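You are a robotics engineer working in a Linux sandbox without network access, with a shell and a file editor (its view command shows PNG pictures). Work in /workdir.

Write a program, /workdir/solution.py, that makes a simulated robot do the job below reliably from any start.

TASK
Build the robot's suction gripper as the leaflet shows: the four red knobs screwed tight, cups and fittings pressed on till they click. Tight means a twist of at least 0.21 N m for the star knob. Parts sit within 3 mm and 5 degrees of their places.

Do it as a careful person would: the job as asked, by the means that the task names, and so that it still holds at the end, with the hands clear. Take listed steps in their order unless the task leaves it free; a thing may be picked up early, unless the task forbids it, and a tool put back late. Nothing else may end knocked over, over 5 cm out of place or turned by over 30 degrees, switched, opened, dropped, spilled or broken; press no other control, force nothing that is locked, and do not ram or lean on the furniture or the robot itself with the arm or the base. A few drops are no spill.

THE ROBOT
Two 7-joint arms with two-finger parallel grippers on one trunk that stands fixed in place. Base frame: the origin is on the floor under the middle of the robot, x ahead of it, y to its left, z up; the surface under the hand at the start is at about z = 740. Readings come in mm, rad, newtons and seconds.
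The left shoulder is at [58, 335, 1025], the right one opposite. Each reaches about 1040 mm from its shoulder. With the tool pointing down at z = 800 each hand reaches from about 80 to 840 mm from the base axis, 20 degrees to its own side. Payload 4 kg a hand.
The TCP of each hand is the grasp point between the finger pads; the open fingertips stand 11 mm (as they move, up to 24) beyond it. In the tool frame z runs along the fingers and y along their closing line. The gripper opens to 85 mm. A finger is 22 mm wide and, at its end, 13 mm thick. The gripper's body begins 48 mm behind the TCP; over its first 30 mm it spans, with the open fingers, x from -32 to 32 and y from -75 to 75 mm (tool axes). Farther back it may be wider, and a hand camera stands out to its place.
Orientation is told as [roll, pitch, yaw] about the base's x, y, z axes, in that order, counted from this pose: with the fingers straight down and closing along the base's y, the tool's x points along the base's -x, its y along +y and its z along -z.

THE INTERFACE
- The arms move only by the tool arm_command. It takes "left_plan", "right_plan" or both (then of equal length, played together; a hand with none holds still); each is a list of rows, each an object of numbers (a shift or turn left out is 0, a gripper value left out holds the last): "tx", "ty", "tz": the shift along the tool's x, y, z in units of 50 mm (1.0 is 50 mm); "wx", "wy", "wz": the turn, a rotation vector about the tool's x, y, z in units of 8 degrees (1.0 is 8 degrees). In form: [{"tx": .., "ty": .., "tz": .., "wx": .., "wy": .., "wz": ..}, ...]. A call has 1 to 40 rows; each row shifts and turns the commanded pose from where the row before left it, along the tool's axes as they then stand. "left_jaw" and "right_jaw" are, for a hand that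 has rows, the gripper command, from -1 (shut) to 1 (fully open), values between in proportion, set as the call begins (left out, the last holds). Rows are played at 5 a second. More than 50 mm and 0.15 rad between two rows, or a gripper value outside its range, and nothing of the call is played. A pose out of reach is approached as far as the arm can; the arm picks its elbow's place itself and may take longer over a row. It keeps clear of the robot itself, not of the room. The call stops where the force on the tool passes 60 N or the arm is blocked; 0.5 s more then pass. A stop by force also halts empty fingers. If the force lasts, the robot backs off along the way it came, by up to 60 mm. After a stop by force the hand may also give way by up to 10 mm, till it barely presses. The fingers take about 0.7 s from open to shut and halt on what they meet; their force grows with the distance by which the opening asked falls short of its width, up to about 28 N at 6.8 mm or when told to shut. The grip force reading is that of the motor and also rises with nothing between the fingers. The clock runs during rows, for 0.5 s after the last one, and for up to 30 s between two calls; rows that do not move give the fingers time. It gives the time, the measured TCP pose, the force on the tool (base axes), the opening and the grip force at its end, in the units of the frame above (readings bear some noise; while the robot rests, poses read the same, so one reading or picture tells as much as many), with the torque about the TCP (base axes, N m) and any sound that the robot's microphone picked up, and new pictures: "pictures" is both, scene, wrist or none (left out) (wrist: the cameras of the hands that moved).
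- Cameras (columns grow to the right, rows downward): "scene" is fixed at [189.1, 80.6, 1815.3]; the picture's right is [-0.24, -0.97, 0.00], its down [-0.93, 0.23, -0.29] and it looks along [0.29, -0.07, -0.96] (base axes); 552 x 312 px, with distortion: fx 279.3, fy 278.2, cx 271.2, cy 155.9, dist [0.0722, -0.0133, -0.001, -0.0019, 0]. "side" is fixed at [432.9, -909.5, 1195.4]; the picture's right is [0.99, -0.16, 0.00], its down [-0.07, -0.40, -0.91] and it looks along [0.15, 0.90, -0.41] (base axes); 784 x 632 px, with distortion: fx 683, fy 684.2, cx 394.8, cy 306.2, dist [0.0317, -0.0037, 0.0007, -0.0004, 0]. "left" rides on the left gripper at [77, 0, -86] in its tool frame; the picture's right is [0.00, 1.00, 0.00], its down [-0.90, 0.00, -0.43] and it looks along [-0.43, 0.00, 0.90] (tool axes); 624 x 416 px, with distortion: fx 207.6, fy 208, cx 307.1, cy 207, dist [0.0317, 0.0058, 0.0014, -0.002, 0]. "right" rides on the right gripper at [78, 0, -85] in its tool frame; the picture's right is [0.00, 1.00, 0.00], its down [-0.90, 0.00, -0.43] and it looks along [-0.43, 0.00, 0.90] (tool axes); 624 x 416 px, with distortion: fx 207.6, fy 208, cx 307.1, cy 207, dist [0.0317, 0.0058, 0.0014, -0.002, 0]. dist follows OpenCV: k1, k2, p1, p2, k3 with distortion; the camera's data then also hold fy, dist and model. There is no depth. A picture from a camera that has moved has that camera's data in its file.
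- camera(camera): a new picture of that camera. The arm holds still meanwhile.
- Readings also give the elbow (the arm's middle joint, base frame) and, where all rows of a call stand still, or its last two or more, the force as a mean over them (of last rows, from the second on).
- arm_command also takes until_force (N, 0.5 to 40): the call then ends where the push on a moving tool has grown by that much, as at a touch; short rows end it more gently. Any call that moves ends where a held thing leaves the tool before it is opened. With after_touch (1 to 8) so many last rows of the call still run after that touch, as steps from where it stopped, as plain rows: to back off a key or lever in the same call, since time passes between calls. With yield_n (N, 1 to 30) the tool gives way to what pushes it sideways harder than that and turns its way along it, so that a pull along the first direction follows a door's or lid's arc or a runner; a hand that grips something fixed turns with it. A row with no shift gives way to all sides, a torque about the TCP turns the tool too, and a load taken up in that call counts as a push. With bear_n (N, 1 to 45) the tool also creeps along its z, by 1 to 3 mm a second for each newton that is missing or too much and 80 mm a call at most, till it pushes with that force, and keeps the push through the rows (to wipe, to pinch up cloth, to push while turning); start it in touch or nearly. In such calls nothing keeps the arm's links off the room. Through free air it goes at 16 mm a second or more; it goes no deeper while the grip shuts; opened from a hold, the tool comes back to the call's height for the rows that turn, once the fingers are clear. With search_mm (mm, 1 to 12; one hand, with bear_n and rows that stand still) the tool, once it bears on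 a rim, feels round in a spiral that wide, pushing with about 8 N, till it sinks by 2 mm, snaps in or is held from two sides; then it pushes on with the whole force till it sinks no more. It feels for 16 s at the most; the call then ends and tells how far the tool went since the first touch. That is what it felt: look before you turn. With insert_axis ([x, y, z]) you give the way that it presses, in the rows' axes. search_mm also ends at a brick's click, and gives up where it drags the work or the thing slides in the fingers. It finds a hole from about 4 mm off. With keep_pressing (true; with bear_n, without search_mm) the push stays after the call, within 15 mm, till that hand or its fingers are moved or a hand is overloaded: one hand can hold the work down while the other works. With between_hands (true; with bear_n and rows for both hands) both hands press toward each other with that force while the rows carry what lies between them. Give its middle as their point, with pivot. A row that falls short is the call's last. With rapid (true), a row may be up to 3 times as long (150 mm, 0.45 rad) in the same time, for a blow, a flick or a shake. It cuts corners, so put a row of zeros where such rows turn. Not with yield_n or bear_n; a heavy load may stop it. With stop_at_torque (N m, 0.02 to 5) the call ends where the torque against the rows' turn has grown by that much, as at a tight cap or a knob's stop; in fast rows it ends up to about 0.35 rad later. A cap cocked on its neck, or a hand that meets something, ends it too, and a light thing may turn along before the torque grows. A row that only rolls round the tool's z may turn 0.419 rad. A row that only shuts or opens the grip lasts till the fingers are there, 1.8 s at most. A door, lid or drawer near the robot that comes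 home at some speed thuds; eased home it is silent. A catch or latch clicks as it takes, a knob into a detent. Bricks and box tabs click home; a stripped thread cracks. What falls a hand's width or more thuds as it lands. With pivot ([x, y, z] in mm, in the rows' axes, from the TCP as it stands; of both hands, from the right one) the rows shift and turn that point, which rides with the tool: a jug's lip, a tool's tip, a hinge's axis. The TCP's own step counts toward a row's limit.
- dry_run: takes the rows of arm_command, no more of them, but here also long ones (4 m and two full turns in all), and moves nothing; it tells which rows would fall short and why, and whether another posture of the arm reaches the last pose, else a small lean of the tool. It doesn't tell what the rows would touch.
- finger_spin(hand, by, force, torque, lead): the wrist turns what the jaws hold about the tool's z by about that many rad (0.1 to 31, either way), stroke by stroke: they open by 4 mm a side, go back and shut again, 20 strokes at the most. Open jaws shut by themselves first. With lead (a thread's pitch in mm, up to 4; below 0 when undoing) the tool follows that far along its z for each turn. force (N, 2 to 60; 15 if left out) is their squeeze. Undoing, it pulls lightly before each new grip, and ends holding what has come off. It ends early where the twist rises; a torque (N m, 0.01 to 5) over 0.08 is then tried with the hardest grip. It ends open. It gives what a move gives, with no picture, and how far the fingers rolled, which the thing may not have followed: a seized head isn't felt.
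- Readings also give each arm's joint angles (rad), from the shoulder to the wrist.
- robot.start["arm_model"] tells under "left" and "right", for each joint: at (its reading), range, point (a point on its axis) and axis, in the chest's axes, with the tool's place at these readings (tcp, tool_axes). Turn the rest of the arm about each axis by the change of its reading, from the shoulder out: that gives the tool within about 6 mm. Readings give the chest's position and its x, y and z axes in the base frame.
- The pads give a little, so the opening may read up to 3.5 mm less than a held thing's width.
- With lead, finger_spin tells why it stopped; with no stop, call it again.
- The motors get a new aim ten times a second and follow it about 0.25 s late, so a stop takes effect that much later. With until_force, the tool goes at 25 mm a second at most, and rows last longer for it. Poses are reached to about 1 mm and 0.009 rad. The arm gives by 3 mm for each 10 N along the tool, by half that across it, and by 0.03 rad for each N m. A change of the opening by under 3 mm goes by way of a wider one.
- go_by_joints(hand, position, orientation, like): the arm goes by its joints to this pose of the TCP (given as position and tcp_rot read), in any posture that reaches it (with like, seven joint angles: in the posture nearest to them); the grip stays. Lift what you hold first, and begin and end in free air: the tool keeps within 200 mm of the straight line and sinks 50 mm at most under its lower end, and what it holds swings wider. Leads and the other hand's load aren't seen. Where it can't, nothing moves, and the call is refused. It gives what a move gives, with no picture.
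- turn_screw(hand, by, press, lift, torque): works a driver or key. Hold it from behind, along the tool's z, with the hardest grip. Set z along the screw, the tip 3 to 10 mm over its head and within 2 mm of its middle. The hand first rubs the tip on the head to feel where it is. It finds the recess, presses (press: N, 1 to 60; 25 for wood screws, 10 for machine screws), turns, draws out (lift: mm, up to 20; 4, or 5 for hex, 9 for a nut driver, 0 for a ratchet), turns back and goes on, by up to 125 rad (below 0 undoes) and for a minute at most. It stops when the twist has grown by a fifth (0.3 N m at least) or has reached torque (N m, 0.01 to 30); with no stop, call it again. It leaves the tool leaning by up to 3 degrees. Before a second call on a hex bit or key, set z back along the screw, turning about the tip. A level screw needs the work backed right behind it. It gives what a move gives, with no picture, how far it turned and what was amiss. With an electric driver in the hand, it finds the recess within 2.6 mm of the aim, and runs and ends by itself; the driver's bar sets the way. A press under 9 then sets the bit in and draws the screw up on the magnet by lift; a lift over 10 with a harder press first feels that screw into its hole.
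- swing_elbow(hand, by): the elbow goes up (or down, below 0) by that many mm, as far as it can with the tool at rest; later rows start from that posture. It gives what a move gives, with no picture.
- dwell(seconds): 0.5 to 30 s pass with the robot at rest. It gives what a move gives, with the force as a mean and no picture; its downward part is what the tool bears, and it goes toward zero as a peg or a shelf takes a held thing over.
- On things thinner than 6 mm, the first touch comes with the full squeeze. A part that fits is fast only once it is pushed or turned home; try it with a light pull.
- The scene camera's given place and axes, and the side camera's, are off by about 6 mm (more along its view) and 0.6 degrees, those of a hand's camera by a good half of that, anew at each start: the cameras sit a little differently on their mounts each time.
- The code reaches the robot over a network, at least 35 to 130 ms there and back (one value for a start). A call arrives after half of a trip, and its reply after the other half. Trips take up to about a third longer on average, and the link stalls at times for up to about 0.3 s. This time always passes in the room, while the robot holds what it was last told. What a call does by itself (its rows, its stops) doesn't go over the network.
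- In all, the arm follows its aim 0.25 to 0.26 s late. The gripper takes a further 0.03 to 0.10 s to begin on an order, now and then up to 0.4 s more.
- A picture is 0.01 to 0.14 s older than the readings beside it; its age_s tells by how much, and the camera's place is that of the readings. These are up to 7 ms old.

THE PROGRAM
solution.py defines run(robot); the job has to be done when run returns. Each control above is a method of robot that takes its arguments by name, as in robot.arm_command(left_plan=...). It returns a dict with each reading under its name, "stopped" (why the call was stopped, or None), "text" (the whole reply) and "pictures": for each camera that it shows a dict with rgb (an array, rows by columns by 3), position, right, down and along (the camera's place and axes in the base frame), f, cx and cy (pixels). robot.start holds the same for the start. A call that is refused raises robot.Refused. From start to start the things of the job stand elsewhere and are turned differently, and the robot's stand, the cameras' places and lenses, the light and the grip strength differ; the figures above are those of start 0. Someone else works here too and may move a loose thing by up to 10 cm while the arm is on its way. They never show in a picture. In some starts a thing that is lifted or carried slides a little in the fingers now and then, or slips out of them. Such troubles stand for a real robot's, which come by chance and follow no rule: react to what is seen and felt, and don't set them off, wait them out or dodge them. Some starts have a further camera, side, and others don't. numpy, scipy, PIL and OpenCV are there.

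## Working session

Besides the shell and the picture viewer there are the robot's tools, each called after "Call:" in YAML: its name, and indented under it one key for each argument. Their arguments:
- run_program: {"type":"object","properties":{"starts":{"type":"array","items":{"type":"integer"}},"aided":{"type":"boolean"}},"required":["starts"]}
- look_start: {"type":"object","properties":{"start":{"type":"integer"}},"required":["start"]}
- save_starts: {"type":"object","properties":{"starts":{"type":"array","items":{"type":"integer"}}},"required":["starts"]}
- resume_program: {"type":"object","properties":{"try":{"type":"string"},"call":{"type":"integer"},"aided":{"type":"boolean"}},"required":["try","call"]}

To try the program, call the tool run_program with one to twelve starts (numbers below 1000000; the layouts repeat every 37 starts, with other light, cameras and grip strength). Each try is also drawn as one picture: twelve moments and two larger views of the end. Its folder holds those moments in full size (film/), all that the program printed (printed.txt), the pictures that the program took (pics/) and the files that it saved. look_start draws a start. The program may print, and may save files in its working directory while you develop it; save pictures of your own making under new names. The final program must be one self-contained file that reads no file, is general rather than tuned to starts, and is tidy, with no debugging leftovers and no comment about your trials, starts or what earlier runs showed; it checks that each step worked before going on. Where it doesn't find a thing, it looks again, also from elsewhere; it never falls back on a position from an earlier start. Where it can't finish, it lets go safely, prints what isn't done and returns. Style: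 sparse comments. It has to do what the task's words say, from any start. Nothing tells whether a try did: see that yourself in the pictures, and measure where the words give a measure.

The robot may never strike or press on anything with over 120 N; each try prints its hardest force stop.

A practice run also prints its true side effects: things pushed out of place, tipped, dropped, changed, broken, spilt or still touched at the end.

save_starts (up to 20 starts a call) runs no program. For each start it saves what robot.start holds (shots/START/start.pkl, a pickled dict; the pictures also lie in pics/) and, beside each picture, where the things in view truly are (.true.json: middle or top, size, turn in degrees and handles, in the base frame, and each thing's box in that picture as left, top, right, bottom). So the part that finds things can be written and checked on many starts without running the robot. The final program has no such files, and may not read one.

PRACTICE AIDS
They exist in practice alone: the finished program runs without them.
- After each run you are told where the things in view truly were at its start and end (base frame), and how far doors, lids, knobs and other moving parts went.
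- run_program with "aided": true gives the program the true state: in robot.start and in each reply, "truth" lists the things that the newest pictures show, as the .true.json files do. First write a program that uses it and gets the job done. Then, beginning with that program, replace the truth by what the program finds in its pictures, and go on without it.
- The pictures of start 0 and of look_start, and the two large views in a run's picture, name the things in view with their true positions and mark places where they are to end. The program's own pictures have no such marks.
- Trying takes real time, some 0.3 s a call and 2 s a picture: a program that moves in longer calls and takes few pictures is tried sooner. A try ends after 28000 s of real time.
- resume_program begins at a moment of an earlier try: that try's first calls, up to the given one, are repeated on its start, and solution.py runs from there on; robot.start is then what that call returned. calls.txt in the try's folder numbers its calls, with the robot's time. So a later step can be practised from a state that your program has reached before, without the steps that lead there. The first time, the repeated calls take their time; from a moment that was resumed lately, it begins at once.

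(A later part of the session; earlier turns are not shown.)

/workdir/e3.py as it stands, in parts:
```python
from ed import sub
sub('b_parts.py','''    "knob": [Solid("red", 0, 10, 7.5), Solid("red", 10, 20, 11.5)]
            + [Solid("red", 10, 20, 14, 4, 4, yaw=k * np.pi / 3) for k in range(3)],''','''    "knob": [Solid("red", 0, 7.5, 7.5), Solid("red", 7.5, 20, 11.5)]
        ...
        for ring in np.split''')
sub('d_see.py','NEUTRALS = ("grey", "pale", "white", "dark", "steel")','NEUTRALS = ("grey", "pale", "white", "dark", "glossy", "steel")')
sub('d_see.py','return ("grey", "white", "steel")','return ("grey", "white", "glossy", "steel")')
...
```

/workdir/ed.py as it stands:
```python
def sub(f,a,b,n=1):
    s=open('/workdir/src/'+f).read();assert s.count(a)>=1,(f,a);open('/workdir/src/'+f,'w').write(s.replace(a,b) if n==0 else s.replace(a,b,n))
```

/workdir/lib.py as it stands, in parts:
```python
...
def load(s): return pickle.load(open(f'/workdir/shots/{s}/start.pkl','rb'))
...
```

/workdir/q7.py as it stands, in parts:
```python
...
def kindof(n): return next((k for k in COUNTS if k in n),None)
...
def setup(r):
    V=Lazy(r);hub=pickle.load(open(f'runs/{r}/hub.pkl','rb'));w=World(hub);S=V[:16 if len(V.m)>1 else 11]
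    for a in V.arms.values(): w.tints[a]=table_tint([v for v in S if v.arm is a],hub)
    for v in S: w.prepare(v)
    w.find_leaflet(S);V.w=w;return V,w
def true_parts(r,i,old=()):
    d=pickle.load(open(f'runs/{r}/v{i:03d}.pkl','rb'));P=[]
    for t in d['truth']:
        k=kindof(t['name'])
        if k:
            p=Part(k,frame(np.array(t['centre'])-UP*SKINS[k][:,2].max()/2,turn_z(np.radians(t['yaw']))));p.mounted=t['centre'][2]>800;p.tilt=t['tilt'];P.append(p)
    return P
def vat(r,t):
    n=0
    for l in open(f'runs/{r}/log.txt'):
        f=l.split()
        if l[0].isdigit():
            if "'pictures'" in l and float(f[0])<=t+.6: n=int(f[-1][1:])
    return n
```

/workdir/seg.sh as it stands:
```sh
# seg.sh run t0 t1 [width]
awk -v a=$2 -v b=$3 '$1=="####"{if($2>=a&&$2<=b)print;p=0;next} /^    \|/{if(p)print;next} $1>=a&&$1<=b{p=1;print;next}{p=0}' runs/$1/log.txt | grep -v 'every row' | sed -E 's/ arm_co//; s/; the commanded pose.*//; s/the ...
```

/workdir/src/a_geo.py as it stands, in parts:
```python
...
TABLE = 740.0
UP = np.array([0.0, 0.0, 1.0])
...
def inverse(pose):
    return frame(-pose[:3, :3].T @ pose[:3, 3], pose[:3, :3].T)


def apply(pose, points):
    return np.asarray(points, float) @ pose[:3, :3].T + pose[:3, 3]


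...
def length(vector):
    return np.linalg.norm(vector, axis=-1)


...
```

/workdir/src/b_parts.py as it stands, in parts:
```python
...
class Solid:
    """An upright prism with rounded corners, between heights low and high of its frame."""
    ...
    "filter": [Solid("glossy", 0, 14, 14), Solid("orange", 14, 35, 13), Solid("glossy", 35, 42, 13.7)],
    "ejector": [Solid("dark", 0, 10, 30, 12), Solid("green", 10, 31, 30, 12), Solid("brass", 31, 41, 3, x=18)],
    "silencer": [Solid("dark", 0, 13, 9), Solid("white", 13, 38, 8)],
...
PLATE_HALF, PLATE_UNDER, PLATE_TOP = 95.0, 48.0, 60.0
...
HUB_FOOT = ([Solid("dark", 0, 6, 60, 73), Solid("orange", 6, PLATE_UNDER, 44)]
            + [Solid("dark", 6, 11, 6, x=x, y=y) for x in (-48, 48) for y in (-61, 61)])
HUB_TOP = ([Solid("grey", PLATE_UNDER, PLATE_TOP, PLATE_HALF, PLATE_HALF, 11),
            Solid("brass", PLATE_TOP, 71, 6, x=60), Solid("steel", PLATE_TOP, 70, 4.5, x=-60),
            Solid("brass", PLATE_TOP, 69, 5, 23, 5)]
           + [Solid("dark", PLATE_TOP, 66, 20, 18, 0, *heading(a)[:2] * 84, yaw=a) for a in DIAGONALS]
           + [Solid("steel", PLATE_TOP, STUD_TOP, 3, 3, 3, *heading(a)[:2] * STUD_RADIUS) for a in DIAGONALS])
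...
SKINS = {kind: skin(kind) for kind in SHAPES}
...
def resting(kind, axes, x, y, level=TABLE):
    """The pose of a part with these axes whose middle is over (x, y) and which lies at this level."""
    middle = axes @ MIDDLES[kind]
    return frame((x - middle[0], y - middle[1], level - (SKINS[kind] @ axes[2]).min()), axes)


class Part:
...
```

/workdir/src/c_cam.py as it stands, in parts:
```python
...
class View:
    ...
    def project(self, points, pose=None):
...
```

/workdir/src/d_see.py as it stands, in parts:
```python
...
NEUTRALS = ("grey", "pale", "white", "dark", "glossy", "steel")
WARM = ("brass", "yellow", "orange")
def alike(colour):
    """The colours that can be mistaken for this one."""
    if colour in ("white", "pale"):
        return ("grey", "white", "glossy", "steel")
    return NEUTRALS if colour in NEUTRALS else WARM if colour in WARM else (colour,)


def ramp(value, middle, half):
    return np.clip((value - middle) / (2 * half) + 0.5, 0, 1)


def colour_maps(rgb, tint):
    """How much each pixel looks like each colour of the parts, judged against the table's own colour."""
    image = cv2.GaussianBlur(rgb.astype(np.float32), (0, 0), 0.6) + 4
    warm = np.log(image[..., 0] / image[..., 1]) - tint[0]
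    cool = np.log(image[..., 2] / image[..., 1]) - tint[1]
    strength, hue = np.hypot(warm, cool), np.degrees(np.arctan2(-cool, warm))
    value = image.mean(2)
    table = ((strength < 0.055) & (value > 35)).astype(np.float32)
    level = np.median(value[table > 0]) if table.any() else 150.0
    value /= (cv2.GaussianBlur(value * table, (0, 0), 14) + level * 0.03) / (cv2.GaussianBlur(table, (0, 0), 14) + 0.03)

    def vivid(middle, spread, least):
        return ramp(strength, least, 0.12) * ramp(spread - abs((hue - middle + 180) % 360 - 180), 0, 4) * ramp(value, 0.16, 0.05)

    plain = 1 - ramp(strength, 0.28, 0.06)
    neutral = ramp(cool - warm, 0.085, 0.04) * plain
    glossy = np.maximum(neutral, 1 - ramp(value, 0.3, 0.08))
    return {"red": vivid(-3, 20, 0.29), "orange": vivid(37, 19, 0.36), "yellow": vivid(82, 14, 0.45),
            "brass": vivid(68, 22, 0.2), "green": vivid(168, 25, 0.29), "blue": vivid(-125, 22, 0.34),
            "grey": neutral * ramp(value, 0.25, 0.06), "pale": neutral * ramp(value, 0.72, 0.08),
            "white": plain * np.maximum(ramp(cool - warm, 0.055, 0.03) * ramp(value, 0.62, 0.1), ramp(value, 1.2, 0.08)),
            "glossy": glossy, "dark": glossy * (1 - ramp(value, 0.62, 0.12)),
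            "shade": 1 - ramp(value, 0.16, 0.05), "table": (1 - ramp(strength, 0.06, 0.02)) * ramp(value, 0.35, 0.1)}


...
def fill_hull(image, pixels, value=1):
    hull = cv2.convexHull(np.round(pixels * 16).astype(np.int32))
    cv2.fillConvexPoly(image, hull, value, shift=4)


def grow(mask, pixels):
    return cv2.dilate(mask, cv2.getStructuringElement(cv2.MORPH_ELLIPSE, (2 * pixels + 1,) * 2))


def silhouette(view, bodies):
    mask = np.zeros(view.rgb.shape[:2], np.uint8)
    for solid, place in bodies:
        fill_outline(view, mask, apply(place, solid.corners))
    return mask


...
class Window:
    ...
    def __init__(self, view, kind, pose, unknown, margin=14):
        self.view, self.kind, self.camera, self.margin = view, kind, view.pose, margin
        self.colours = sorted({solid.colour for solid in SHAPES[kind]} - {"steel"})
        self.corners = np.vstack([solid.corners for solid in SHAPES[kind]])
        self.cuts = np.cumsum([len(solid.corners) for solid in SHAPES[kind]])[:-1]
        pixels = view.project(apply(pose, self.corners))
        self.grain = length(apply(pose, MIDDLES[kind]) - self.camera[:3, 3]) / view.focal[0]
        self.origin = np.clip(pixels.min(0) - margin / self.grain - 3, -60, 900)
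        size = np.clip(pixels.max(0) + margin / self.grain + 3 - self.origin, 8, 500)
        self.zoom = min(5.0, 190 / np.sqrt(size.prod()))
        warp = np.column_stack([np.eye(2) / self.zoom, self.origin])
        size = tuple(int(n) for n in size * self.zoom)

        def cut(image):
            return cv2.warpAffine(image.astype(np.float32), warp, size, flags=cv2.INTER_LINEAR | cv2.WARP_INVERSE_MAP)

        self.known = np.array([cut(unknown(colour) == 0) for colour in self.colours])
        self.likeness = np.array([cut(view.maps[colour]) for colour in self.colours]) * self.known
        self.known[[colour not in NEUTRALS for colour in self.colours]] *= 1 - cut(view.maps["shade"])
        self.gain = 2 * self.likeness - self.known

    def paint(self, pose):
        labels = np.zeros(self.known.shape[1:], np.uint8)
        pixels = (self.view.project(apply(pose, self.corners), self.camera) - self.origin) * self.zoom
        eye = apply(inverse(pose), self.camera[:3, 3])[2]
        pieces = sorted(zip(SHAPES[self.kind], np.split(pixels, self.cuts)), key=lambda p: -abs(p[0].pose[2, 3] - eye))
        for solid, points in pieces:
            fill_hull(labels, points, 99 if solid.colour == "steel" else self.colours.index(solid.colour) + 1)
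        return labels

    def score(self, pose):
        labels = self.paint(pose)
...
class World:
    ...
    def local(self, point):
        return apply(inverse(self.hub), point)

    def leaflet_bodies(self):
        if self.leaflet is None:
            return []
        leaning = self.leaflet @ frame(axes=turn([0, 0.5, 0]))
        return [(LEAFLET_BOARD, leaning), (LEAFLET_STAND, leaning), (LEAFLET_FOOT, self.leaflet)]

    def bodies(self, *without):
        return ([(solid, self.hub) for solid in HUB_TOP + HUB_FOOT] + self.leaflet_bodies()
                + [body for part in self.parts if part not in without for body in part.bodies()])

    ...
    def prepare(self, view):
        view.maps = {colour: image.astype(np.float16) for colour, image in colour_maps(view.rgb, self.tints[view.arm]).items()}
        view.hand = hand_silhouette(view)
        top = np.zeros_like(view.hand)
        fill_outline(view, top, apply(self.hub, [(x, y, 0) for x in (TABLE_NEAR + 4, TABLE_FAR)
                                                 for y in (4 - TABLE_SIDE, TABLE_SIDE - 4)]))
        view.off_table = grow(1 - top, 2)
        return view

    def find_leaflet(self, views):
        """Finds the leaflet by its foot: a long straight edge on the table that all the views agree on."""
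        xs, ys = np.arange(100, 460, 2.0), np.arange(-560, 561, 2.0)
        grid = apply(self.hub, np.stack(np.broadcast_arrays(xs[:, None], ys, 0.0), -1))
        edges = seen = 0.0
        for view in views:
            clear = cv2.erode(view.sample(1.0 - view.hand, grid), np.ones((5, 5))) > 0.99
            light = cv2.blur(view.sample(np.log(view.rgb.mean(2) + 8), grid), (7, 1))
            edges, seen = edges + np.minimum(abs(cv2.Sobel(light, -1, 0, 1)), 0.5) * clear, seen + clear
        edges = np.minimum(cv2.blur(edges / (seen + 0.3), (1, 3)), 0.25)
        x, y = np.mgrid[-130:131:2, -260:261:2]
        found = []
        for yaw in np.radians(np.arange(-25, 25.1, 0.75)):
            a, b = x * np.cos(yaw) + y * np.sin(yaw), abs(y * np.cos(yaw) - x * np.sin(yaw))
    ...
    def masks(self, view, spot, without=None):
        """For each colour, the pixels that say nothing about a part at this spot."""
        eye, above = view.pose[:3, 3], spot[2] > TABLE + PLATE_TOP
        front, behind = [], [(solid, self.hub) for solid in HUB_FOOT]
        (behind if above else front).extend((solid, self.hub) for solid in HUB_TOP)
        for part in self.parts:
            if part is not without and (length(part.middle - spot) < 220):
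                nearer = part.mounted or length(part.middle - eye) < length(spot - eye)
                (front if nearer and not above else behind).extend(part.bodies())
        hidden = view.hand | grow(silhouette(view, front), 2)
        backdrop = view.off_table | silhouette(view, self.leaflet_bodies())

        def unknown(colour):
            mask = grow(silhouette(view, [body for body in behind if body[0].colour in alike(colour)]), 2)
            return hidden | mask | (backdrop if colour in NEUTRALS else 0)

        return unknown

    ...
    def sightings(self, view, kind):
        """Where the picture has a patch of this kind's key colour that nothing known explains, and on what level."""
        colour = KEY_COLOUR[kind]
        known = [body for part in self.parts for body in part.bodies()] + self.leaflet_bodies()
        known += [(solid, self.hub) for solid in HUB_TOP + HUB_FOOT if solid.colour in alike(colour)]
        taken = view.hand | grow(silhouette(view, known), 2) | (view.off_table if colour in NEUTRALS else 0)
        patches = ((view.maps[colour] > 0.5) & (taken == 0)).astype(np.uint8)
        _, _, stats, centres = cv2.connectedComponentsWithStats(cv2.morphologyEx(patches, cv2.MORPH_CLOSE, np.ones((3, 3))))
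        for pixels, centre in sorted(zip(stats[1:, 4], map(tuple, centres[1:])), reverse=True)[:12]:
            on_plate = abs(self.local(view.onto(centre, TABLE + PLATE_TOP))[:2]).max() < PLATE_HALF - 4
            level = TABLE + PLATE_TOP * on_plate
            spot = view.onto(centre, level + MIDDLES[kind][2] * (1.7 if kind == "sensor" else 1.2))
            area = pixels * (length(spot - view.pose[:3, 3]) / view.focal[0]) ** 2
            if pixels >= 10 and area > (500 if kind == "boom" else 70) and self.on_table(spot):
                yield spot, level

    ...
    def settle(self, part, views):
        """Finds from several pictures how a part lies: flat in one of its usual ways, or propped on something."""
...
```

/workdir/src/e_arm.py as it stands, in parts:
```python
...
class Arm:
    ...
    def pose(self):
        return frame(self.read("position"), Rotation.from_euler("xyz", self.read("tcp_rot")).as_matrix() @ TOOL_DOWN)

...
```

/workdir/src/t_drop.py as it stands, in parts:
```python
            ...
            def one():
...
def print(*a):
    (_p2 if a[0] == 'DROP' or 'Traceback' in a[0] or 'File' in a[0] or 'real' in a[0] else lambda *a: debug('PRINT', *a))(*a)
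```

```bash
cd /workdir; sh seg.sh 022_start92 975 1050 190 | cut -c1-200 | head -50; echo; sh seg.sh 022_start94 1290 1345 190 | head -40
```

```text
975.1 r n2 {'pictures': 'wrist'} p[644.0,52.6,828.8] r[-0.002,-0.002,-2.372] F[0.5,0.5,-0.2] Tz-0.02 w85.3 v103
978.6 r n10 {} p[591.3,119.8,817.5] r[0.012,-0.024,-1.101] F[0.8,0.0,-0.7] Tz0.0 w85.3 v104
979.7 r n2 {'pictures': 'wrist'} p[591.5,119.8,817.6] r[0.012,-0.023,-1.103] F[-0.3,-0.1,-0.6] Tz0.0 w85.3 v104
#### 980 settle knob 1419.134981827075 1419.134981827075 1446.438586332996 [ 0.1  1.  -0. ] [ 0.08  1.   -0.  ] [array([  0.94,  1.  ,899.25]),array([  0.93,  1.  ,666.27])]
#### 980 PRINT rescue knob [ 64.44 252.89  13.83] [ 0.1  1.  -0. ]
990.1 r n26 {'right_jaw': 1.0} p[384.2,-624.7,1091.7] r[0.002,0.0,-2.756] F[-0.2,-0.7,-0.5] Tz0.03 w85.3 v105
994.3 l n17 {} p[632.3,96.6,835.2] r[-0.107,0.002,-2.639] F[-0.2,0.9,-0.2] Tz0.02 w85.1 v105
#### 994 pick knob left cost 2.0 lean 6 [0. 0. 0.]
995.7 l n1 {'left_jaw': -0.13} p[632.0,97.0,835.5] r[-0.1,0.0,-2.639] F[0.6,0.1,0.0] Tz0.03 w37.1 v105
996.8 l n2 {'pictures': 'wrist'} p[632.0,97.0,835.5] r[-0.1,0.0,-2.639] F[-1.0,0.4,0.4] Tz-0.02 w37.1 v105
#### 997 confirm knob 0.96 1.00
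998.5 l n1 {} p[631.6,98.0,823.6] r[-0.1,0.0,-2.648] F[-0.3,-0.3,0.0] Tz0.02 w37.1 v106
1001.1 l n5 {'until_force': 6} p[627.2,100.9,773.9] r[-0.1,0.0,-2.648] F[0.0,0.3,-0.4] Tz0.0 w37.1 v106
1002.1 l n1 {'left_jaw': -1.0} p[627.2,100.8,774.4] r[-0.1,0.0,-2.648] F[0.1,0.5,0.6] Tz0.01 w27.5 v106
1003.3 l n2 {'pictures': 'wrist'} p[627.2,100.8,774.4] r[-0.1,0.0,-2.648] F[-0.7,0.7,0.0] Tz0.03 w27.5 v106
#### 1003 in-hand knob match 0.95 [-0.42  0.   -0.  ] miss [ 1.63 -1.13  0.92]
1004.9 l n2 {'until_force': 8} p[627.9,102.3,795.6] r[-0.1,0.0,-2.648] F[0.7,0.9,-0.7] Tz0.03 w27.5 v107
1006.7 l n5 {} p[626.9,99.7,801.5] r[0.005,0.002,3.14] F[0.5,0.4,0.5] Tz0.03 w27.5 v107
1007.8 l n2 {'pictures': 'wrist'} p[626.9,100.0,801.3] r[0.005,0.002,-3.14] F[-1.2,0.6,-0.3] Tz0.0 w27.5 v107
#### 1008 slid knob 0.07130859375
#### 1008 truth-in-hand (tool axes) [ 0.85 -0.1  -0.49]
1009.2 l n3 {'until_force': 3} p[627.3,100.6,785.6] r[-0.004,0.0,-3.142] F[-0.1,0.5,0.9] Tz-0.03 w27.5 v108
1011.1 l n7 {'until_force': 3} p[628.4,99.8,774.5] r[-0.002,0.0,-3.142] F[0.0,0.4,0.7] Tz0.02 w27.5 v108
    | stopped in row 6 : TOUCH
1012.1 l n1 {'left_jaw': -0.13} p[628.4,99.8,774.4] r[-0.002,0.0,-3.142] F[-0.1,-0.3,-0.3] Tz0.01 w37.4 v108
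1013.9 l n3 {'until_force': 8} p[627.0,99.2,804.5] r[-0.002,0.0,-3.14] F[-0.3,0.0,0.6] Tz-0.02 w37.4 v108
1014.8 l n1 {} p[626.7,99.9,828.9] r[-0.002,0.0,-3.14] F[-0.2,-0.3,-0.8] Tz0.01 w37.3 v108
1015.8 l n2 {'pictures': 'wrist'} p[627.4,100.0,829.3] r[-0.002,0.0,-3.14] F[0.8,0.4,0.3] Tz0.03 w37.7 v108
1018.4 l n6 {} p[641.9,119.8,819.8] r[-0.003,-0.003,2.384] F[1.0,-0.4,-0.1] Tz0.0 w37.7 v109
1019.6 l n1 {'left_jaw': 1.0} p[642.0,120.0,819.6] r[-0.002,-0.003,2.386] F[0.1,0.5,-0.8] Tz0.03 w85.2 v109
1020.6 l n2 {'pictures': 'wrist'} p[642.0,120.0,819.7] r[-0.002,-0.003,2.386] F[-0.3,0.7,-0.4] Tz0.02 w85.2 v109
1025.7 l n18 {} p[625.8,163.6,775.0] r[0.01,-0.087,-1.691] F[0.3,-0.1,0.5] Tz0.02 w85.2 v110
1026.7 l n2 {'pictures': 'wrist'} p[625.7,163.9,774.8] r[0.01,-0.087,-1.693] F[-0.4,0.7,0.0] Tz-0.01 w85.2 v110
#### 1027 settle knob 1677.6882984421663 1677.6882984421663 1715.74716286577 [-0.18  0.98  0.  ] [-0.16  0.99  0.01] [array([  0.94,  1.  ,945.1 ]),array([  0.89,  1.  ,957.3 ])]
#### 1027 PRINT rescue knob [ 66.33 249.54  13.83] [-0.18  0.98  0.  ]
1033.1 l n13 {} p[628.7,93.0,839.1] r[-0.078,0.0,3.122] F[-0.1,0.3,-0.4] Tz-0.01 w85.2 v111
#### 1033 pick knob left cost 1.6 lean 4 [0. 0. 0.]
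1034.3 l n1 {'left_jaw': -0.13} p[628.7,92.6,839.5] r[-0.078,0.0,3.124] F[0.4,0.3,-1.3] Tz0.0 w36.7 v111
1035.3 l n2 {'pictures': 'wrist'} p[628.7,92.6,839.5] r[-0.078,0.0,3.124] F[0.8,-0.7,0.1] Tz0.01 w36.7 v111
#### 1035 confirm knob 0.97 1.00
1036.9 l n1 {} p[629.1,94.4,824.0] r[-0.077,0.002,3.107] F[0.5,-0.3,0.0] Tz0.03 w36.7 v112
1039.6 l n5 {'until_force': 6} p[629.9,97.5,773.5] r[-0.079,0.002,3.107] F[1.3,0.4,0.3] Tz-0.01 w36.7 v112
1040.6 l n1 {'left_jaw': -1.0} p[630.0,97.4,773.7] r[-0.079,0.002,3.107] F[-0.1,-0.7,0.6] Tz0.01 w27.3 v112
1041.6 l n2 {'pictures': 'wrist'} p[630.0,97.4,773.7] r[-0.079,0.002,3.107] F[0.5,0.0,-0.4] Tz-0.03 w27.3 v112
#### 1042 in-hand knob match 0.96 [-0.3 -0.  -0. ] miss [-0.46 -1.13  0.15]
1043.2 l n2 {'until_force': 8} p[630.1,97.4,793.9] r[-0.077,0.004,3.107] F[0.4,0.5,-0.4] Tz0.03 w27.3 v113
1044.6 l n3 {} p[628.7,99.3,798.5] r[0.0,0.007,2.875] F[0.1,0.8,-1.1] Tz0.0 w27.3 v113
1045.6 l n2 {'pictures': 'wrist'} p[629.1,99.6,798.5] r[0.0,0.007,2.876] F[-0.2,-0.3,0.2] Tz0.02 w27.3 v113
#### 1046 slid knob -0.2983917236328125
#### 1046 truth-in-hand (tool axes) [0.52 0.43 0.46]

1291.9 l n26 {} p[684.5,180.2,835.1] r[-0.002,0.044,-2.602] F[1.0,0.6,0.3] Tz0.01 w84.9 v141
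#### 1292 pick sensor left cost 1.4 lean 2 [0. 0. 0.]
1293.4 l n1 {'left_jaw': -0.32} p[684.1,180.0,834.7] r[-0.002,0.044,-2.602] F[-0.4,0.3,-0.7] Tz0.0 w29.6 v141
1294.4 l n2 {'pictures': 'wrist'} p[684.1,180.0,834.7] r[-0.002,0.044,-2.602] F[-0.9,0.4,-0.5] Tz-0.04 w29.6 v141
#### 1294 confirm sensor 0.86 1.00
1295.9 l n1 {} p[685.9,179.7,822.6] r[0.0,0.045,-2.62] F[0.0,0.2,-0.5] Tz0.02 w29.6 v142
1298.6 l n5 {'until_force': 6} p[687.3,181.2,770.8] r[-0.002,0.045,-2.62] F[0.0,0.7,-0.3] Tz0.0 w29.6 v142
1299.6 l n1 {'left_jaw': -1.0} p[687.3,181.3,771.8] r[-0.002,0.045,-2.62] F[-0.3,-0.5,0.0] Tz-0.01 w20.6 v142
1300.6 l n2 {'pictures': 'wrist'} p[687.3,181.3,771.8] r[-0.002,0.045,-2.62] F[-0.6,-0.5,0.5] Tz0.03 w20.6 v142
#### 1301 in-hand sensor match 0.83 [-0.69 -0.   -0.03] miss [-0.35  0.32  0.93]
1302.3 l n2 {'until_force': 8} p[687.4,181.1,791.0] r[0.0,0.045,-2.62] F[0.1,0.1,-0.8] Tz0.01 w20.6 v143
1304.1 l n5 {} p[689.2,174.6,796.7] r[0.002,0.047,3.138] F[0.9,-0.2,-0.3] Tz0.01 w20.6 v143
1305.1 l n2 {'pictures': 'wrist'} p[689.1,174.5,796.4] r[0.0,0.047,3.14] F[0.6,0.4,-1.2] Tz0.0 w20.6 v143
#### 1305 slid sensor 1726 0.0 [12.8 12.8 18.5 17.5 23.7 23.7]
#### 1305 truth-in-hand (tool axes) [ 0.39 -0.48  0.58]
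1306.6 l n3 {'until_force': 3} p[688.2,174.7,783.8] r[0.0,0.047,3.138] F[0.5,0.4,-0.2] Tz-0.02 w20.6 v144
1308.6 l n7 {'until_force': 3} p[688.9,176.0,771.8] r[0.0,0.047,3.14] F[0.4,-0.6,0.5] Tz-0.01 w20.6 v144
    | stopped in row 7 : TOUCH
1309.6 l n1 {'left_jaw': -0.32} p[688.9,176.0,771.8] r[0.0,0.047,3.14] F[0.2,-0.1,0.6] Tz0.0 w28.6 v144
1311.4 l n3 {'until_force': 8} p[687.8,175.7,802.0] r[0.0,0.047,3.14] F[-0.4,0.2,0.0] Tz-0.01 w29.4 v144
1312.2 l n1 {} p[685.8,175.9,826.7] r[0.0,0.044,3.14] F[-0.8,0.4,-1.0] Tz0.01 w28.7 v144
1313.3 l n2 {'pictures': 'wrist'} p[685.6,176.0,827.0] r[0.0,0.044,3.14] F[-0.4,0.1,0.6] Tz-0.01 w29.3 v144
1315.1 l n2 {} p[689.5,165.6,805.7] r[0.003,0.0,2.955] F[0.9,0.2,0.2] Tz0.01 w29.3 v145
1316.5 l n1 {'left_jaw': 1.0} p[689.3,165.4,805.8] r[0.005,0.0,2.957] F[0.5,-0.1,0.4] Tz0.0 w85.2 v145
1317.6 l n2 {'pictures': 'wrist'} p[689.3,165.4,805.8] r[0.005,0.0,2.957] F[0.2,-0.4,0.3] Tz0.01 w85.2 v145
#### 1318 PRINT forget knob [ -9.91 275.28  10.  ]
1323.4 l n21 {} p[638.2,142.8,803.0] r[0.0,-0.006,1.061] F[0.3,0.1,-0.6] Tz0.01 w85.2 v146
1324.4 l n2 {'pictures': 'wrist'} p[638.0,142.8,803.0] r[0.0,-0.006,1.061] F[0.9,0.0,-0.7] Tz-0.02 w85.2 v146
#### 1324 settle sensor 620.282308485115 620.282308485115 644.2365488542599 [ 0.    1.   -0.04] [-0.13  0.98 -0.17] [array([  0.88,  1.  ,314.62]),array([  0.88,  1.  ,489.78])]
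1330.9 l n20 {} p[515.5,233.8,864.9] r[-0.002,0.0,-2.651] F[0.8,-0.5,-0.9] Tz0.01 w85.2 v147
1331.9 l n2 {'pictures': 'wrist'} p[515.5,234.1,865.3] r[0.0,0.0,-2.651] F[-0.3,-0.4,0.1] Tz-0.02 w85.2 v147
#### 1332 PRINT found knob [-10.22 274.94  10.  ] 0.50
1335.5 l n8 {} p[489.6,248.6,828.7] r[0.002,0.001,2.597] F[-0.4,-0.2,-0.3] Tz0.0 w85.2 v148
1336.5 l n2 {'pictures': 'wrist'} p[489.7,248.8,828.8] r[0.002,0.002,2.6] F[-0.3,0.0,0.7] Tz0.01 w85.2 v148
1341.3 l n18 {} p[431.5,253.2,823.6] r[0.0,0.002,-1.372] F[0.4,1.0,-0.3] Tz-0.02 w85.2 v149
1342.3 l n2 {'pictures': 'wrist'} p[431.8,253.4,824.0] r[0.0,0.002,-1.374] F[0.5,-0.2,0.3] Tz0.02 w85.2 v149
#### 1342 settle knob 1728.2273066699463 1652.9595668762609 1753.4704945185765 [0. 0. 1.] [-0.01  0.08  1.  ] [array([  0.97,  1.  ,851.15]),array([   0.93,   1.  ,1009.1 ])]
#### 1342 PRINT rescue sensor [166.13 176.4    9.99] [ 0.    1.   -0.04]
```

```bash
cd /workdir; grep -h '^####' runs/022_start83/log.txt | grep 'settle ejector' | head -3 | cut -c1-250;  grep -h '^####' runs/022_start94/log.txt | grep 'settle ejector' | head -3| cut -c1-250; grep -h '^####' runs/022_start79/log.txt runs/022_start77/log.txt| grep 'settle filter' | head -8| cut -c1-250
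cat > q20.py <<'E'
# q20.py run,time,kind ... : redo settle on the two views before that time, with overlay
from q7 import *
np.set_printoptions(precision=2)
out=[];S={}
def ov(v,p,w):
    cx,cy=v.project(p.middle).astype(int);R=int(max(30,(75 if p.kind=='boom' else 45)/(length(p.middle-v.pose[:3,3])/208)));Z=200/(2*R)
    im=cv2.resize(np.pad(v.rgb[:,:,::-1],((200,200),(200,200),(0,0)))[cy+200-R:cy+200+R,cx+200-R:cx+200+R],(200,200),interpolation=cv2.INTER_CUBIC);raw=im.copy()
    for so,pl in p.bodies():
        P=(v.project(apply(pl,so.corners))-[cx-R,cy-R]+.5)*Z-.5
        cv2.polylines(im,[cv2.convexHull((P*16).astype(np.int32))],True,(0,255,0),1,cv2.LINE_AA,4)
    return np.vstack([raw,im])
for a in sys.argv[1:]:
    r,t,k=a.split(',')[:3];i=int(t[1:]) if t[0]=='v' else vat(r,float(t))
    if r not in S: S[r]=setup(r)
    V,w=S[r];vs=[V[i-1],V[i]];P=true_parts(r,i)
    c=[p for p in P if p.kind==k];p=min(c,key=lambda p:length(p.middle-vs[1].tool[:3,3])-100*(p.tilt>10))
    w.parts=[q for q in P];true=apply(p.pose,UP*SKINS[k][:,2].max()/2);p.mounted=False
    p.pose=resting(k,np.eye(3),*true[:2],TABLE+60*(true[2]>800))
    import builtins;builtins.debug=lambda *a:print('   ',*a)
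    w.settle(p,vs);builtins.debug=lambda *a:None
    print(a,i,'true',w.local(true),p.tilt,'got',w.local(apply(p.pose,UP*SKINS[k][:,2].max()/2)),'%.0f'%np.degrees(np.arccos(p.pose[2,2])),p in w.parts)
    out+=[ov(v,p,w) for v in vs]
while len(out)%8 and len(out)>8: out.append(out[0]*0)
cv2.imwrite('v/a.png',np.vstack([np.hstack(out[k:k+8]) for k in range(0,len(out),8)]))
E
```

```text
#### 1659 settle ejector 2393.8496832550577 2393.8496832550577 2487.4865964469454 [ 0. -1.  0.] [ 0.06 -1.   -0.02] [array([   0.71,    1.  , 5533.43]), array([   0.52,    1.  , 2730.54])]
#### 1520 settle ejector 341.3419189800268 28.56685874789298 1153.2462166169787 [0. 0. 1.] [-0.11  0.14  0.98] [array([   0.46,    1.  , 3223.33]), array([   0.59,    1.  , 3007.11])]
#### 578 settle filter 186.1160627291568 186.1160627291568 186.644307705861 [0. 1. 0.] [ 0.  1. -0.] [array([0., 0., 0.]), array([  0.93,   0.12, 212.22])]
#### 1068 settle filter 121.29168534277682 121.29168534277682 123.93955898811443 [0. 1. 0.] [0.08 0.99 0.07] [array([ 0.91,  0.01, 18.37]), array([  0.93,   0.06, 122.29])]
#### 1548 settle filter 38.19044223850068 38.19044223850068 38.454180815989886 [0. 1. 0.] [0.02 1.   0.  ] [array([ 0.91,  0.02, 44.9 ]), array([0., 0., 0.])]
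#### 1001 settle filter 1415.255712528262 1415.255712528262 1436.5324893204424 [0. 1. 0.] [-0.16  0.99 -0.07] [array([  0.92,   0.47, 836.83]), array([  0.92,   0.39, 813.62])]
```

```bash
cd /workdir; python q20.py 022_start83,1659,ejector 022_start94,1520,ejector 022_start79,578,filter 022_start79,1068,filter 2>&1 | cut -c1-200; grep -n 'ejector' runs/022_start83/log.txt | grep '####' | head -8 | cut -c1-150
```

```text
    settle ejector 2390.2688549077448 2390.2688549077448 2483.8536448401746 [ 0. -1.  0.] [ 0.06 -1.   -0.04] [array([   0.7 ,    1.  , 5550.69]), array([   0.52,    1.  , 2722.78])]
022_start83,1659,ejector 173 true [182.84 -70.24  12.  ] 90 got [182.84 -70.59  12.  ] 90 True
    settle ejector 338.67470295195903 -7.128562056107171 1177.612598165182 [0. 0. 1.] [-0.18  0.07  0.98] [array([   0.46,    1.  , 3244.05]), array([   0.6 ,    1.  , 3006.53])]
022_start94,1520,ejector 176 true [ -34.91 -150.97   12.  ] 90 got [ -36.88 -150.39    9.47] 11 True
    settle filter 186.7552459323528 186.7552459323528 188.26460700297818 [0. 1. 0.] [-0.14  0.99 -0.03] [array([0., 0., 0.]), array([  0.93,   0.12, 215.32])]
    PRINT forget filter [-15.01   7.85  73.83]
022_start79,578,filter 52 true [-14.96   8.02  74.  ] 90 got [-15.01   7.85  73.83] 90 False
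    settle filter 121.8908146961377 121.8908146961377 123.94991303611704 [0. 1. 0.] [-0.08  1.    0.  ] [array([ 0.92,  0.01, 18.53]), array([  0.94,   0.06, 119.94])]
    PRINT forget filter [-14.93   7.67  73.83]
022_start79,1068,filter 88 true [-14.96   8.02  74.  ] 90 got [-14.93   7.67  73.83] 90 False
559:#### 827 pick ejector left cost 0.2 lean 0 [0. 0. 0.]
562:#### 830 confirm ejector 0.91 1.00
567:#### 836 in-hand ejector match 0.88 [-0.2  0.  -0. ] miss [-1.99  0.76  0.84]
573:#### 844 PRINT forget ejector [-144.9  -280.75   20.5 ]
578:#### 848 PRINT found ejector [183.03 -70.76  12.  ] 0.36
582:#### 855 PRINT forget ejector [183.03 -70.76  12.  ]
583:#### 855 PRINT found ejector [183.03 -70.76  12.  ] 0.15
596:#### 899 PRINT forget ejector [183.03 -70.76  12.  ]
```

View /workdir/v/a.png

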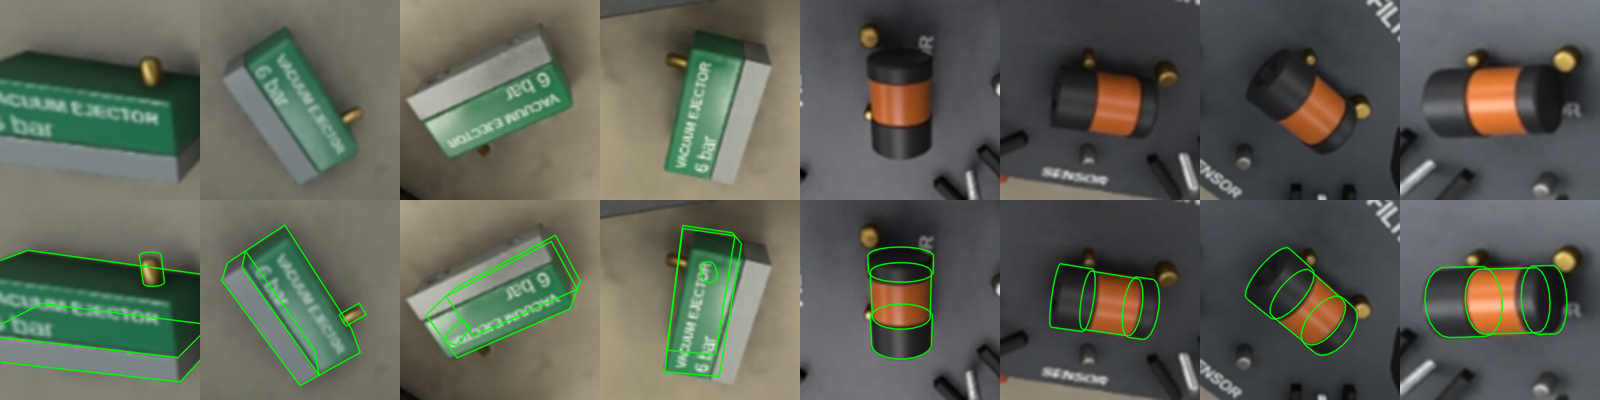

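```bash
cd /workdir; cat > q21.py <<'E'
# plate brightness ratio maps
from q7 import *
out=[]
for a in sys.argv[1:]:
    r,t=a.split(',');i=int(t[1:]) if t[0]=='v' else vat(r,float(t));V,w=setup(r);v=V[i]
    pl=silhouette(v,[(HUB_TOP[0],w.hub)])>0;val=cv2.GaussianBlur(v.rgb.astype(np.float32),(0,0),.6).mean(2)+4
    ok=pl&(v.hand==0)
    if ok.sum()<500: print(a,'no plate');continue
    med=np.median(val[ok]);tb=np.median(val[v.maps['table']>.9])
    print(a,i,'plate/table %.2f'%(med/tb),np.round(np.percentile(val[ok]/med,[5,25,75,90,97]),2).tolist())
    ys,xs=np.nonzero(pl);sl=np.s_[max(ys.min()-20,0):ys.max()+20,max(xs.min()-20,0):xs.max()+20]
    rat=np.clip((val/med-.5)/2,0,1)*255;f=lambda im:cv2.resize(im[sl],(300,250),interpolation=cv2.INTER_AREA)
    out.append(np.vstack([f(v.rgb[:,:,::-1]),f(cv2.applyColorMap(rat.astype(np.uint8),cv2.COLORMAP_JET))]))
cv2.imwrite('v/a.png',np.hstack(out))
E
python q21.py 022_start92,464 022_start92,470 021_start70,330 021_start62,330 021_start49,1250 021_start72,320
```

```text
022_start92,464 no plate
022_start92,470 no plate
021_start70,330 40 plate/table 0.58 [0.31, 0.49, 1.13, 1.5, 1.85]
021_start62,330 39 plate/table 0.55 [0.54, 0.91, 1.09, 1.22, 1.67]
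021_start49,1250 no plate
021_start72,320 41 plate/table 0.70 [0.32, 0.75, 1.04, 1.06, 1.47]
```

View /workdir/v/a.png

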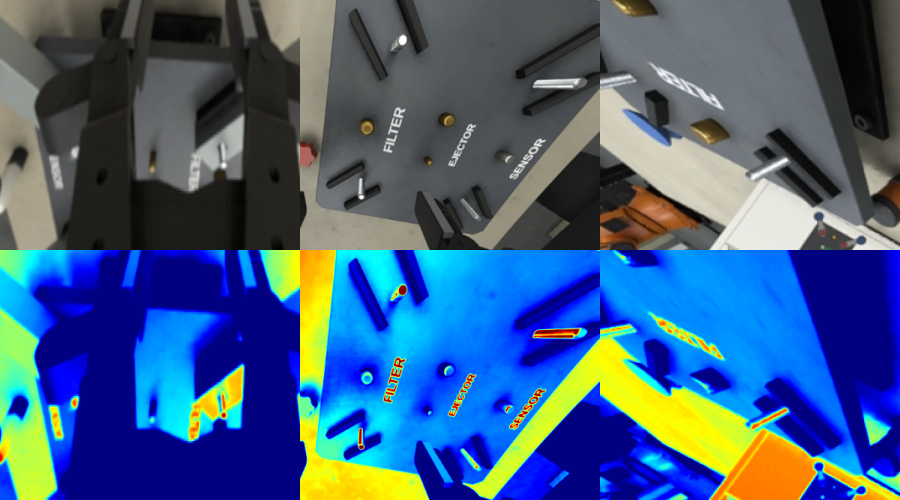

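```bash
cd /workdir; cat > q22.py <<'E'
# list views where a loose part of a kind lies at plate level
from q7 import *
for r in sorted(glob.glob('runs/02[012]_*')):
    r=r[5:];hub=pickle.load(open(f'runs/{r}/hub.pkl','rb'));seen={}
    for f in sorted(glob.glob(f'runs/{r}/v[0-9]*.pkl')):
        d=pickle.load(open(f,'rb'))
        for t in d['truth'] or []:
            k=kindof(t['name'])
            if not k: continue
            l=apply(inverse(hub),t['centre'])
            if 60<l[2]<110 and length(d['tool'][:3,3]-t['centre'])>50 and (t['tilt']>6 or k=='boom' and abs(length(l[:2])-112)>8):
                seen.setdefault((k,tuple((l/6).round().astype(int)*6),round(t['tilt']/5)*5),[]).append(int(f[-7:-4]))
    for k,v in seen.items(): print(r,k[0],list(map(int,k[1])),k[2],v[:8],len(v))
E
python q22.py
```

```text
021_start38 ejector [-6, 6, 84] 10 [153, 154, 155, 156] 4
021_start38 ejector [0, 6, 84] 10 [157, 158, 159, 160, 161, 162, 163, 164] 15
021_start38 ejector [-6, 0, 84] 15 [172, 173, 174, 175, 176] 5
021_start38 ejector [-30, -6, 72] 90 [177, 178, 179, 180, 181, 182, 183, 184] 10
021_start38 silencer [-6, -12, 84] 15 [182, 183, 184, 185] 4
021_start38 silencer [12, 6, 72] 90 [186] 1
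021_start58 boom [-78, 78, 84] 20 [68, 69, 70, 71] 4
021_start58 boom [-84, 78, 84] 20 [72, 73, 74, 75, 76, 77, 78, 79] 25
022_start74 boom [-48, 12, 72] 0 [84, 85, 86, 87, 88, 89, 90, 91] 83
022_start77 filter [-18, -60, 72] 90 [111, 112, 113, 114, 115, 116, 117, 118] 31
022_start79 filter [-12, 6, 72] 90 [35, 36, 37, 38, 39, 40, 41, 42] 100
022_start80 ejector [18, -78, 78] 170 [46, 47, 48, 49, 50, 51] 6
022_start80 boom [30, -24, 72] 0 [97, 98, 99, 100, 101, 102, 103, 104] 99
022_start83 filter [-48, -18, 72] 90 [42, 43, 44, 45] 4
022_start83 boom [0, 42, 72] 0 [84, 85, 86, 87, 88, 89, 90, 91] 94
022_start92 boom [0, 0, 72] 0 [51, 52, 53, 54, 55, 56, 57, 58] 116
022_start92 knob [72, 84, 72] 95 [90, 91, 92, 93] 4
```

```bash
cd /workdir; python q21.py 022_start92,v52 022_start92,v53 022_start83,v85 022_start80,v98 022_start74,v85 021_start38,v186
```

```text
022_start92,v52 52 plate/table 0.52 [0.47, 0.79, 1.12, 1.22, 1.88]
022_start92,v53 53 plate/table 0.67 [0.26, 0.52, 1.27, 1.45, 1.81]
022_start83,v85 85 plate/table 0.50 [0.53, 0.87, 1.17, 1.7, 1.83]
022_start80,v98 98 plate/table 0.72 [0.32, 0.62, 1.36, 1.74, 1.84]
022_start74,v85 85 plate/table 0.66 [0.4, 0.62, 1.14, 1.47, 1.87]
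021_start38,v186 186 plate/table 0.56 [0.48, 0.83, 1.19, 1.45, 1.75]
```

View /workdir/v/a.png

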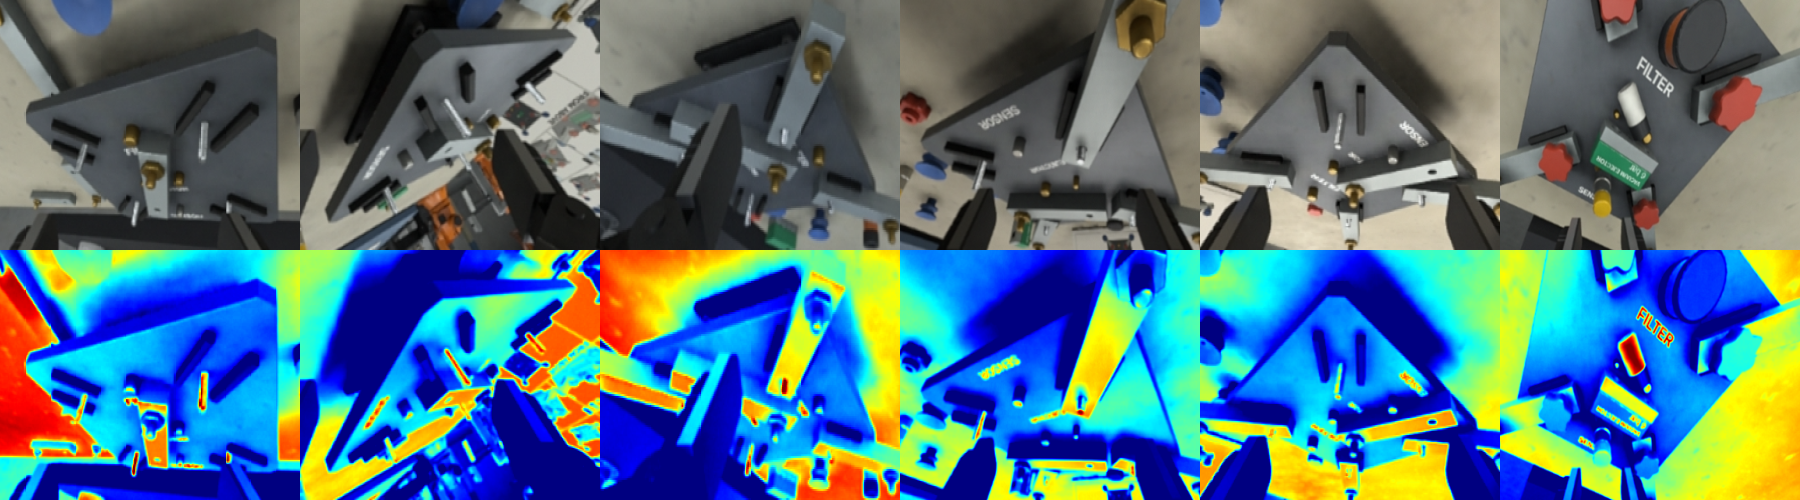

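```bash
cd /workdir; cp -r src src_bak1; cat > e5.py <<'E'
from ed import sub
sub('b_parts.py','"ejector": [Solid("dark", 0, 10, 30, 12)','"ejector": [Solid("glossy", 0, 10, 30, 12)')
sub('b_parts.py','''HUB_TOP = ([Solid("grey", PLATE_UNDER, PLATE_TOP, PLATE_HALF, PLATE_HALF, 11),
            Solid("brass", PLATE_TOP, 71, 6, x=60), Solid("steel", PLATE_TOP, 70, 4.5, x=-60),
            Solid("brass", PLATE_TOP, 69, 5, 23, 5)]''','''PLATE = Solid("slate", PLATE_UNDER, PLATE_TOP, PLATE_HALF, PLATE_HALF, 11)
HUB_TOP = ([PLATE, Solid("brass", PLATE_TOP, 71, 6, x=60), Solid("steel", PLATE_TOP, 70, 4.5, x=-60),
            Solid("brass", PLATE_TOP, 69, 5, 23, 5)]''')
sub('d_see.py','''    if colour in ("white", "pale"):
        return ("grey", "white", "glossy", "steel")
    return NEUTRALS if colour in NEUTRALS else WARM if colour in WARM else (colour,)
''','''    if colour in ("white", "pale"):
        return ("grey", "white", "glossy", "steel")
    if colour in NEUTRALS:
        return NEUTRALS + ("slate",) * (colour != "grey")
    return WARM if colour in WARM else (colour,)
''')
sub('d_see.py','''    return {"red": vivid(-3, 20, 0.29), "orange": vivid(37, 19, 0.36), "yellow": vivid(82, 14, 0.45),
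            "brass": vivid(68, 22, 0.2), "green": vivid(168, 25, 0.29), "blue": vivid(-125, 22, 0.34),''','''    unlettered = cv2.morphologyEx(vivid(168, 25, 0.29), cv2.MORPH_CLOSE, disc(4))
    return {"red": vivid(-3, 20, 0.29), "orange": vivid(37, 19, 0.36), "yellow": vivid(82, 14, 0.45),
            "brass": vivid(68, 22, 0.2), "green": unlettered, "blue": vivid(-125, 22, 0.34),''')
sub('d_see.py','''            "glossy": glossy, "dark": glossy * (1 - ramp(value, 0.62, 0.12)),
            "shade": 1 - ramp(value, 0.16, 0.05), "table": (1 - ramp(strength, 0.06, 0.02)) * ramp(value, 0.35, 0.1)}''','''            "glossy": glossy, "dark": glossy * (1 - ramp(value, 0.62, 0.12)),
            "shade": 1 - ramp(value, 0.16, 0.05), "plain": plain}''')
sub('d_see.py','''def grow(mask, pixels):
    return cv2.dilate(mask, cv2.getStructuringElement(cv2.MORPH_ELLIPSE, (2 * pixels + 1,) * 2))
''','''def disc(radius):
    return cv2.getStructuringElement(cv2.MORPH_ELLIPSE, (2 * radius + 1,) * 2)


def grow(mask, pixels):
    return cv2.dilate(mask, disc(pixels))
''')
sub('d_see.py','''        for solid, points in pieces:
            fill_hull(labels''','''        for solid, points in pieces:
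            if solid.colour == "grey" and self.raised:  # only a boom's upper face stands out from the plate
                fill_hull(labels, points, 99)
                points = points[np.argsort(solid.corners @ pose[2, :3])[4:]]
            fill_hull(labels''')
sub('d_see.py','''        self.view, self.kind, self.camera, self.margin = view, kind, view.pose, margin
''','''        self.view, self.kind, self.camera, self.margin = view, kind, view.pose, margin
        self.raised = Part(kind, pose).level > TABLE
''')
sub('d_see.py','''        view.off_table = grow(1 - top, 2)
        return view
''','''        view.off_table = grow(1 - top, 2)
        view.plate = silhouette(view, [(PLATE, self.hub)])
        value, shown = view.rgb.mean(2) + 4, view.plate > view.hand
        if shown.any():
            lettering = disc(int(np.clip(3.5 * view.focal[0] / length(self.local(view.pose[:3, 3]) - UP * PLATE_TOP), 2, 6)))
            bright = cv2.morphologyEx(ramp(value / np.median(value[shown]), 1.4, 0.12), cv2.MORPH_OPEN, lettering)
            for colour in ("grey", "pale", "white"):
                view.maps[colour][shown] = (bright * view.maps["plain"])[shown]
        return view

    def lookalikes(self, view, colour):
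        """Where the hub shows a colour that can be mistaken for this one."""
        foot, top = (silhouette(view, [(solid, self.hub) for solid in solids if solid.colour in alike(colour)])
                     for solids in (HUB_FOOT, HUB_TOP))
        return (foot > view.plate) | top
''')
sub('d_see.py','''        front, behind = [], [(solid, self.hub) for solid in HUB_FOOT]
        (behind if above else front).extend((solid, self.hub) for solid in HUB_TOP)
''','''        front, behind = [(solid, self.hub) for solid in HUB_TOP if not above], []
''')
sub('d_see.py','''            mask = grow(silhouette(view, [body for body in behind if body[0].colour in alike(colour)]), 2)
            return hidden | mask | (backdrop if colour in NEUTRALS else 0)
''','''            mask = silhouette(view, [body for body in behind if body[0].colour in alike(colour)]) | self.lookalikes(view, colour)
            return hidden | grow(mask, 2) | (backdrop if colour in NEUTRALS else 0)
''')
sub('d_see.py','''        backdrop = view.off_table | silhouette(view, self.leaflet_bodies())
''','''        backdrop = view.backdrop
''')
sub('d_see.py','''        known = [body for part in self.parts for body in part.bodies()] + self.leaflet_bodies()
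        known += [(solid, self.hub) for solid in HUB_TOP + HUB_FOOT if solid.colour in alike(colour)]
        taken = view.hand | grow(silhouette(view, known), 2) | (view.off_table if colour in NEUTRALS else 0)
''','''        known = silhouette(view, [body for part in self.parts for body in part.bodies()]) | self.lookalikes(view, colour)
        taken = view.hand | grow(known | view.leaflet, 2) | (view.backdrop if colour in NEUTRALS else 0)
''')
E
python e5.py; grep -n '"table"\|off_table\|leaflet' src/d_see.py src/g_job.py src/f_plan.py src/c_cam.py | cut -c1-170
```

```text
src/d_see.py:222:    """What is known of the table: the hub, the leaflet and the parts."""
src/d_see.py:226:        self.leaflet, self.last_seen = None, {}
src/d_see.py:231:    def leaflet_bodies(self):
src/d_see.py:232:        if self.leaflet is None:
src/d_see.py:234:        leaning = self.leaflet @ frame(axes=turn([0, 0.5, 0]))
src/d_see.py:235:        return [(LEAFLET_BOARD, leaning), (LEAFLET_STAND, leaning), (LEAFLET_FOOT, self.leaflet)]
src/d_see.py:238:        return ([(solid, self.hub) for solid in HUB_TOP + HUB_FOOT] + self.leaflet_bodies()
src/d_see.py:247:        if self.leaflet is not None:
src/d_see.py:248:            x, y, _ = apply(inverse(self.leaflet), point).T
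src/d_see.py:258:        view.off_table = grow(1 - top, 2)
src/d_see.py:274:    def find_leaflet(self, views):
src/d_see.py:275:        """Finds the leaflet by its foot: a long straight edge on the table that all the views agree on."""
src/d_see.py:295:        debug("leaflet", score)
src/d_see.py:296:        self.leaflet = self.hub @ frame((x, y, 0), turn_z(yaw))
src/d_see.py:322:        taken = view.hand | grow(known | view.leaflet, 2) | (view.backdrop if colour in NEUTRALS else 0)
src/g_job.py:22:            if self.world and self.world.leaflet is not None:
src/g_job.py:107:        world.find_leaflet(views)
src/g_job.py:109:        self.slots = leaflet_steps(world.hub)
src/f_plan.py:36:def leaflet_steps(hub):
```

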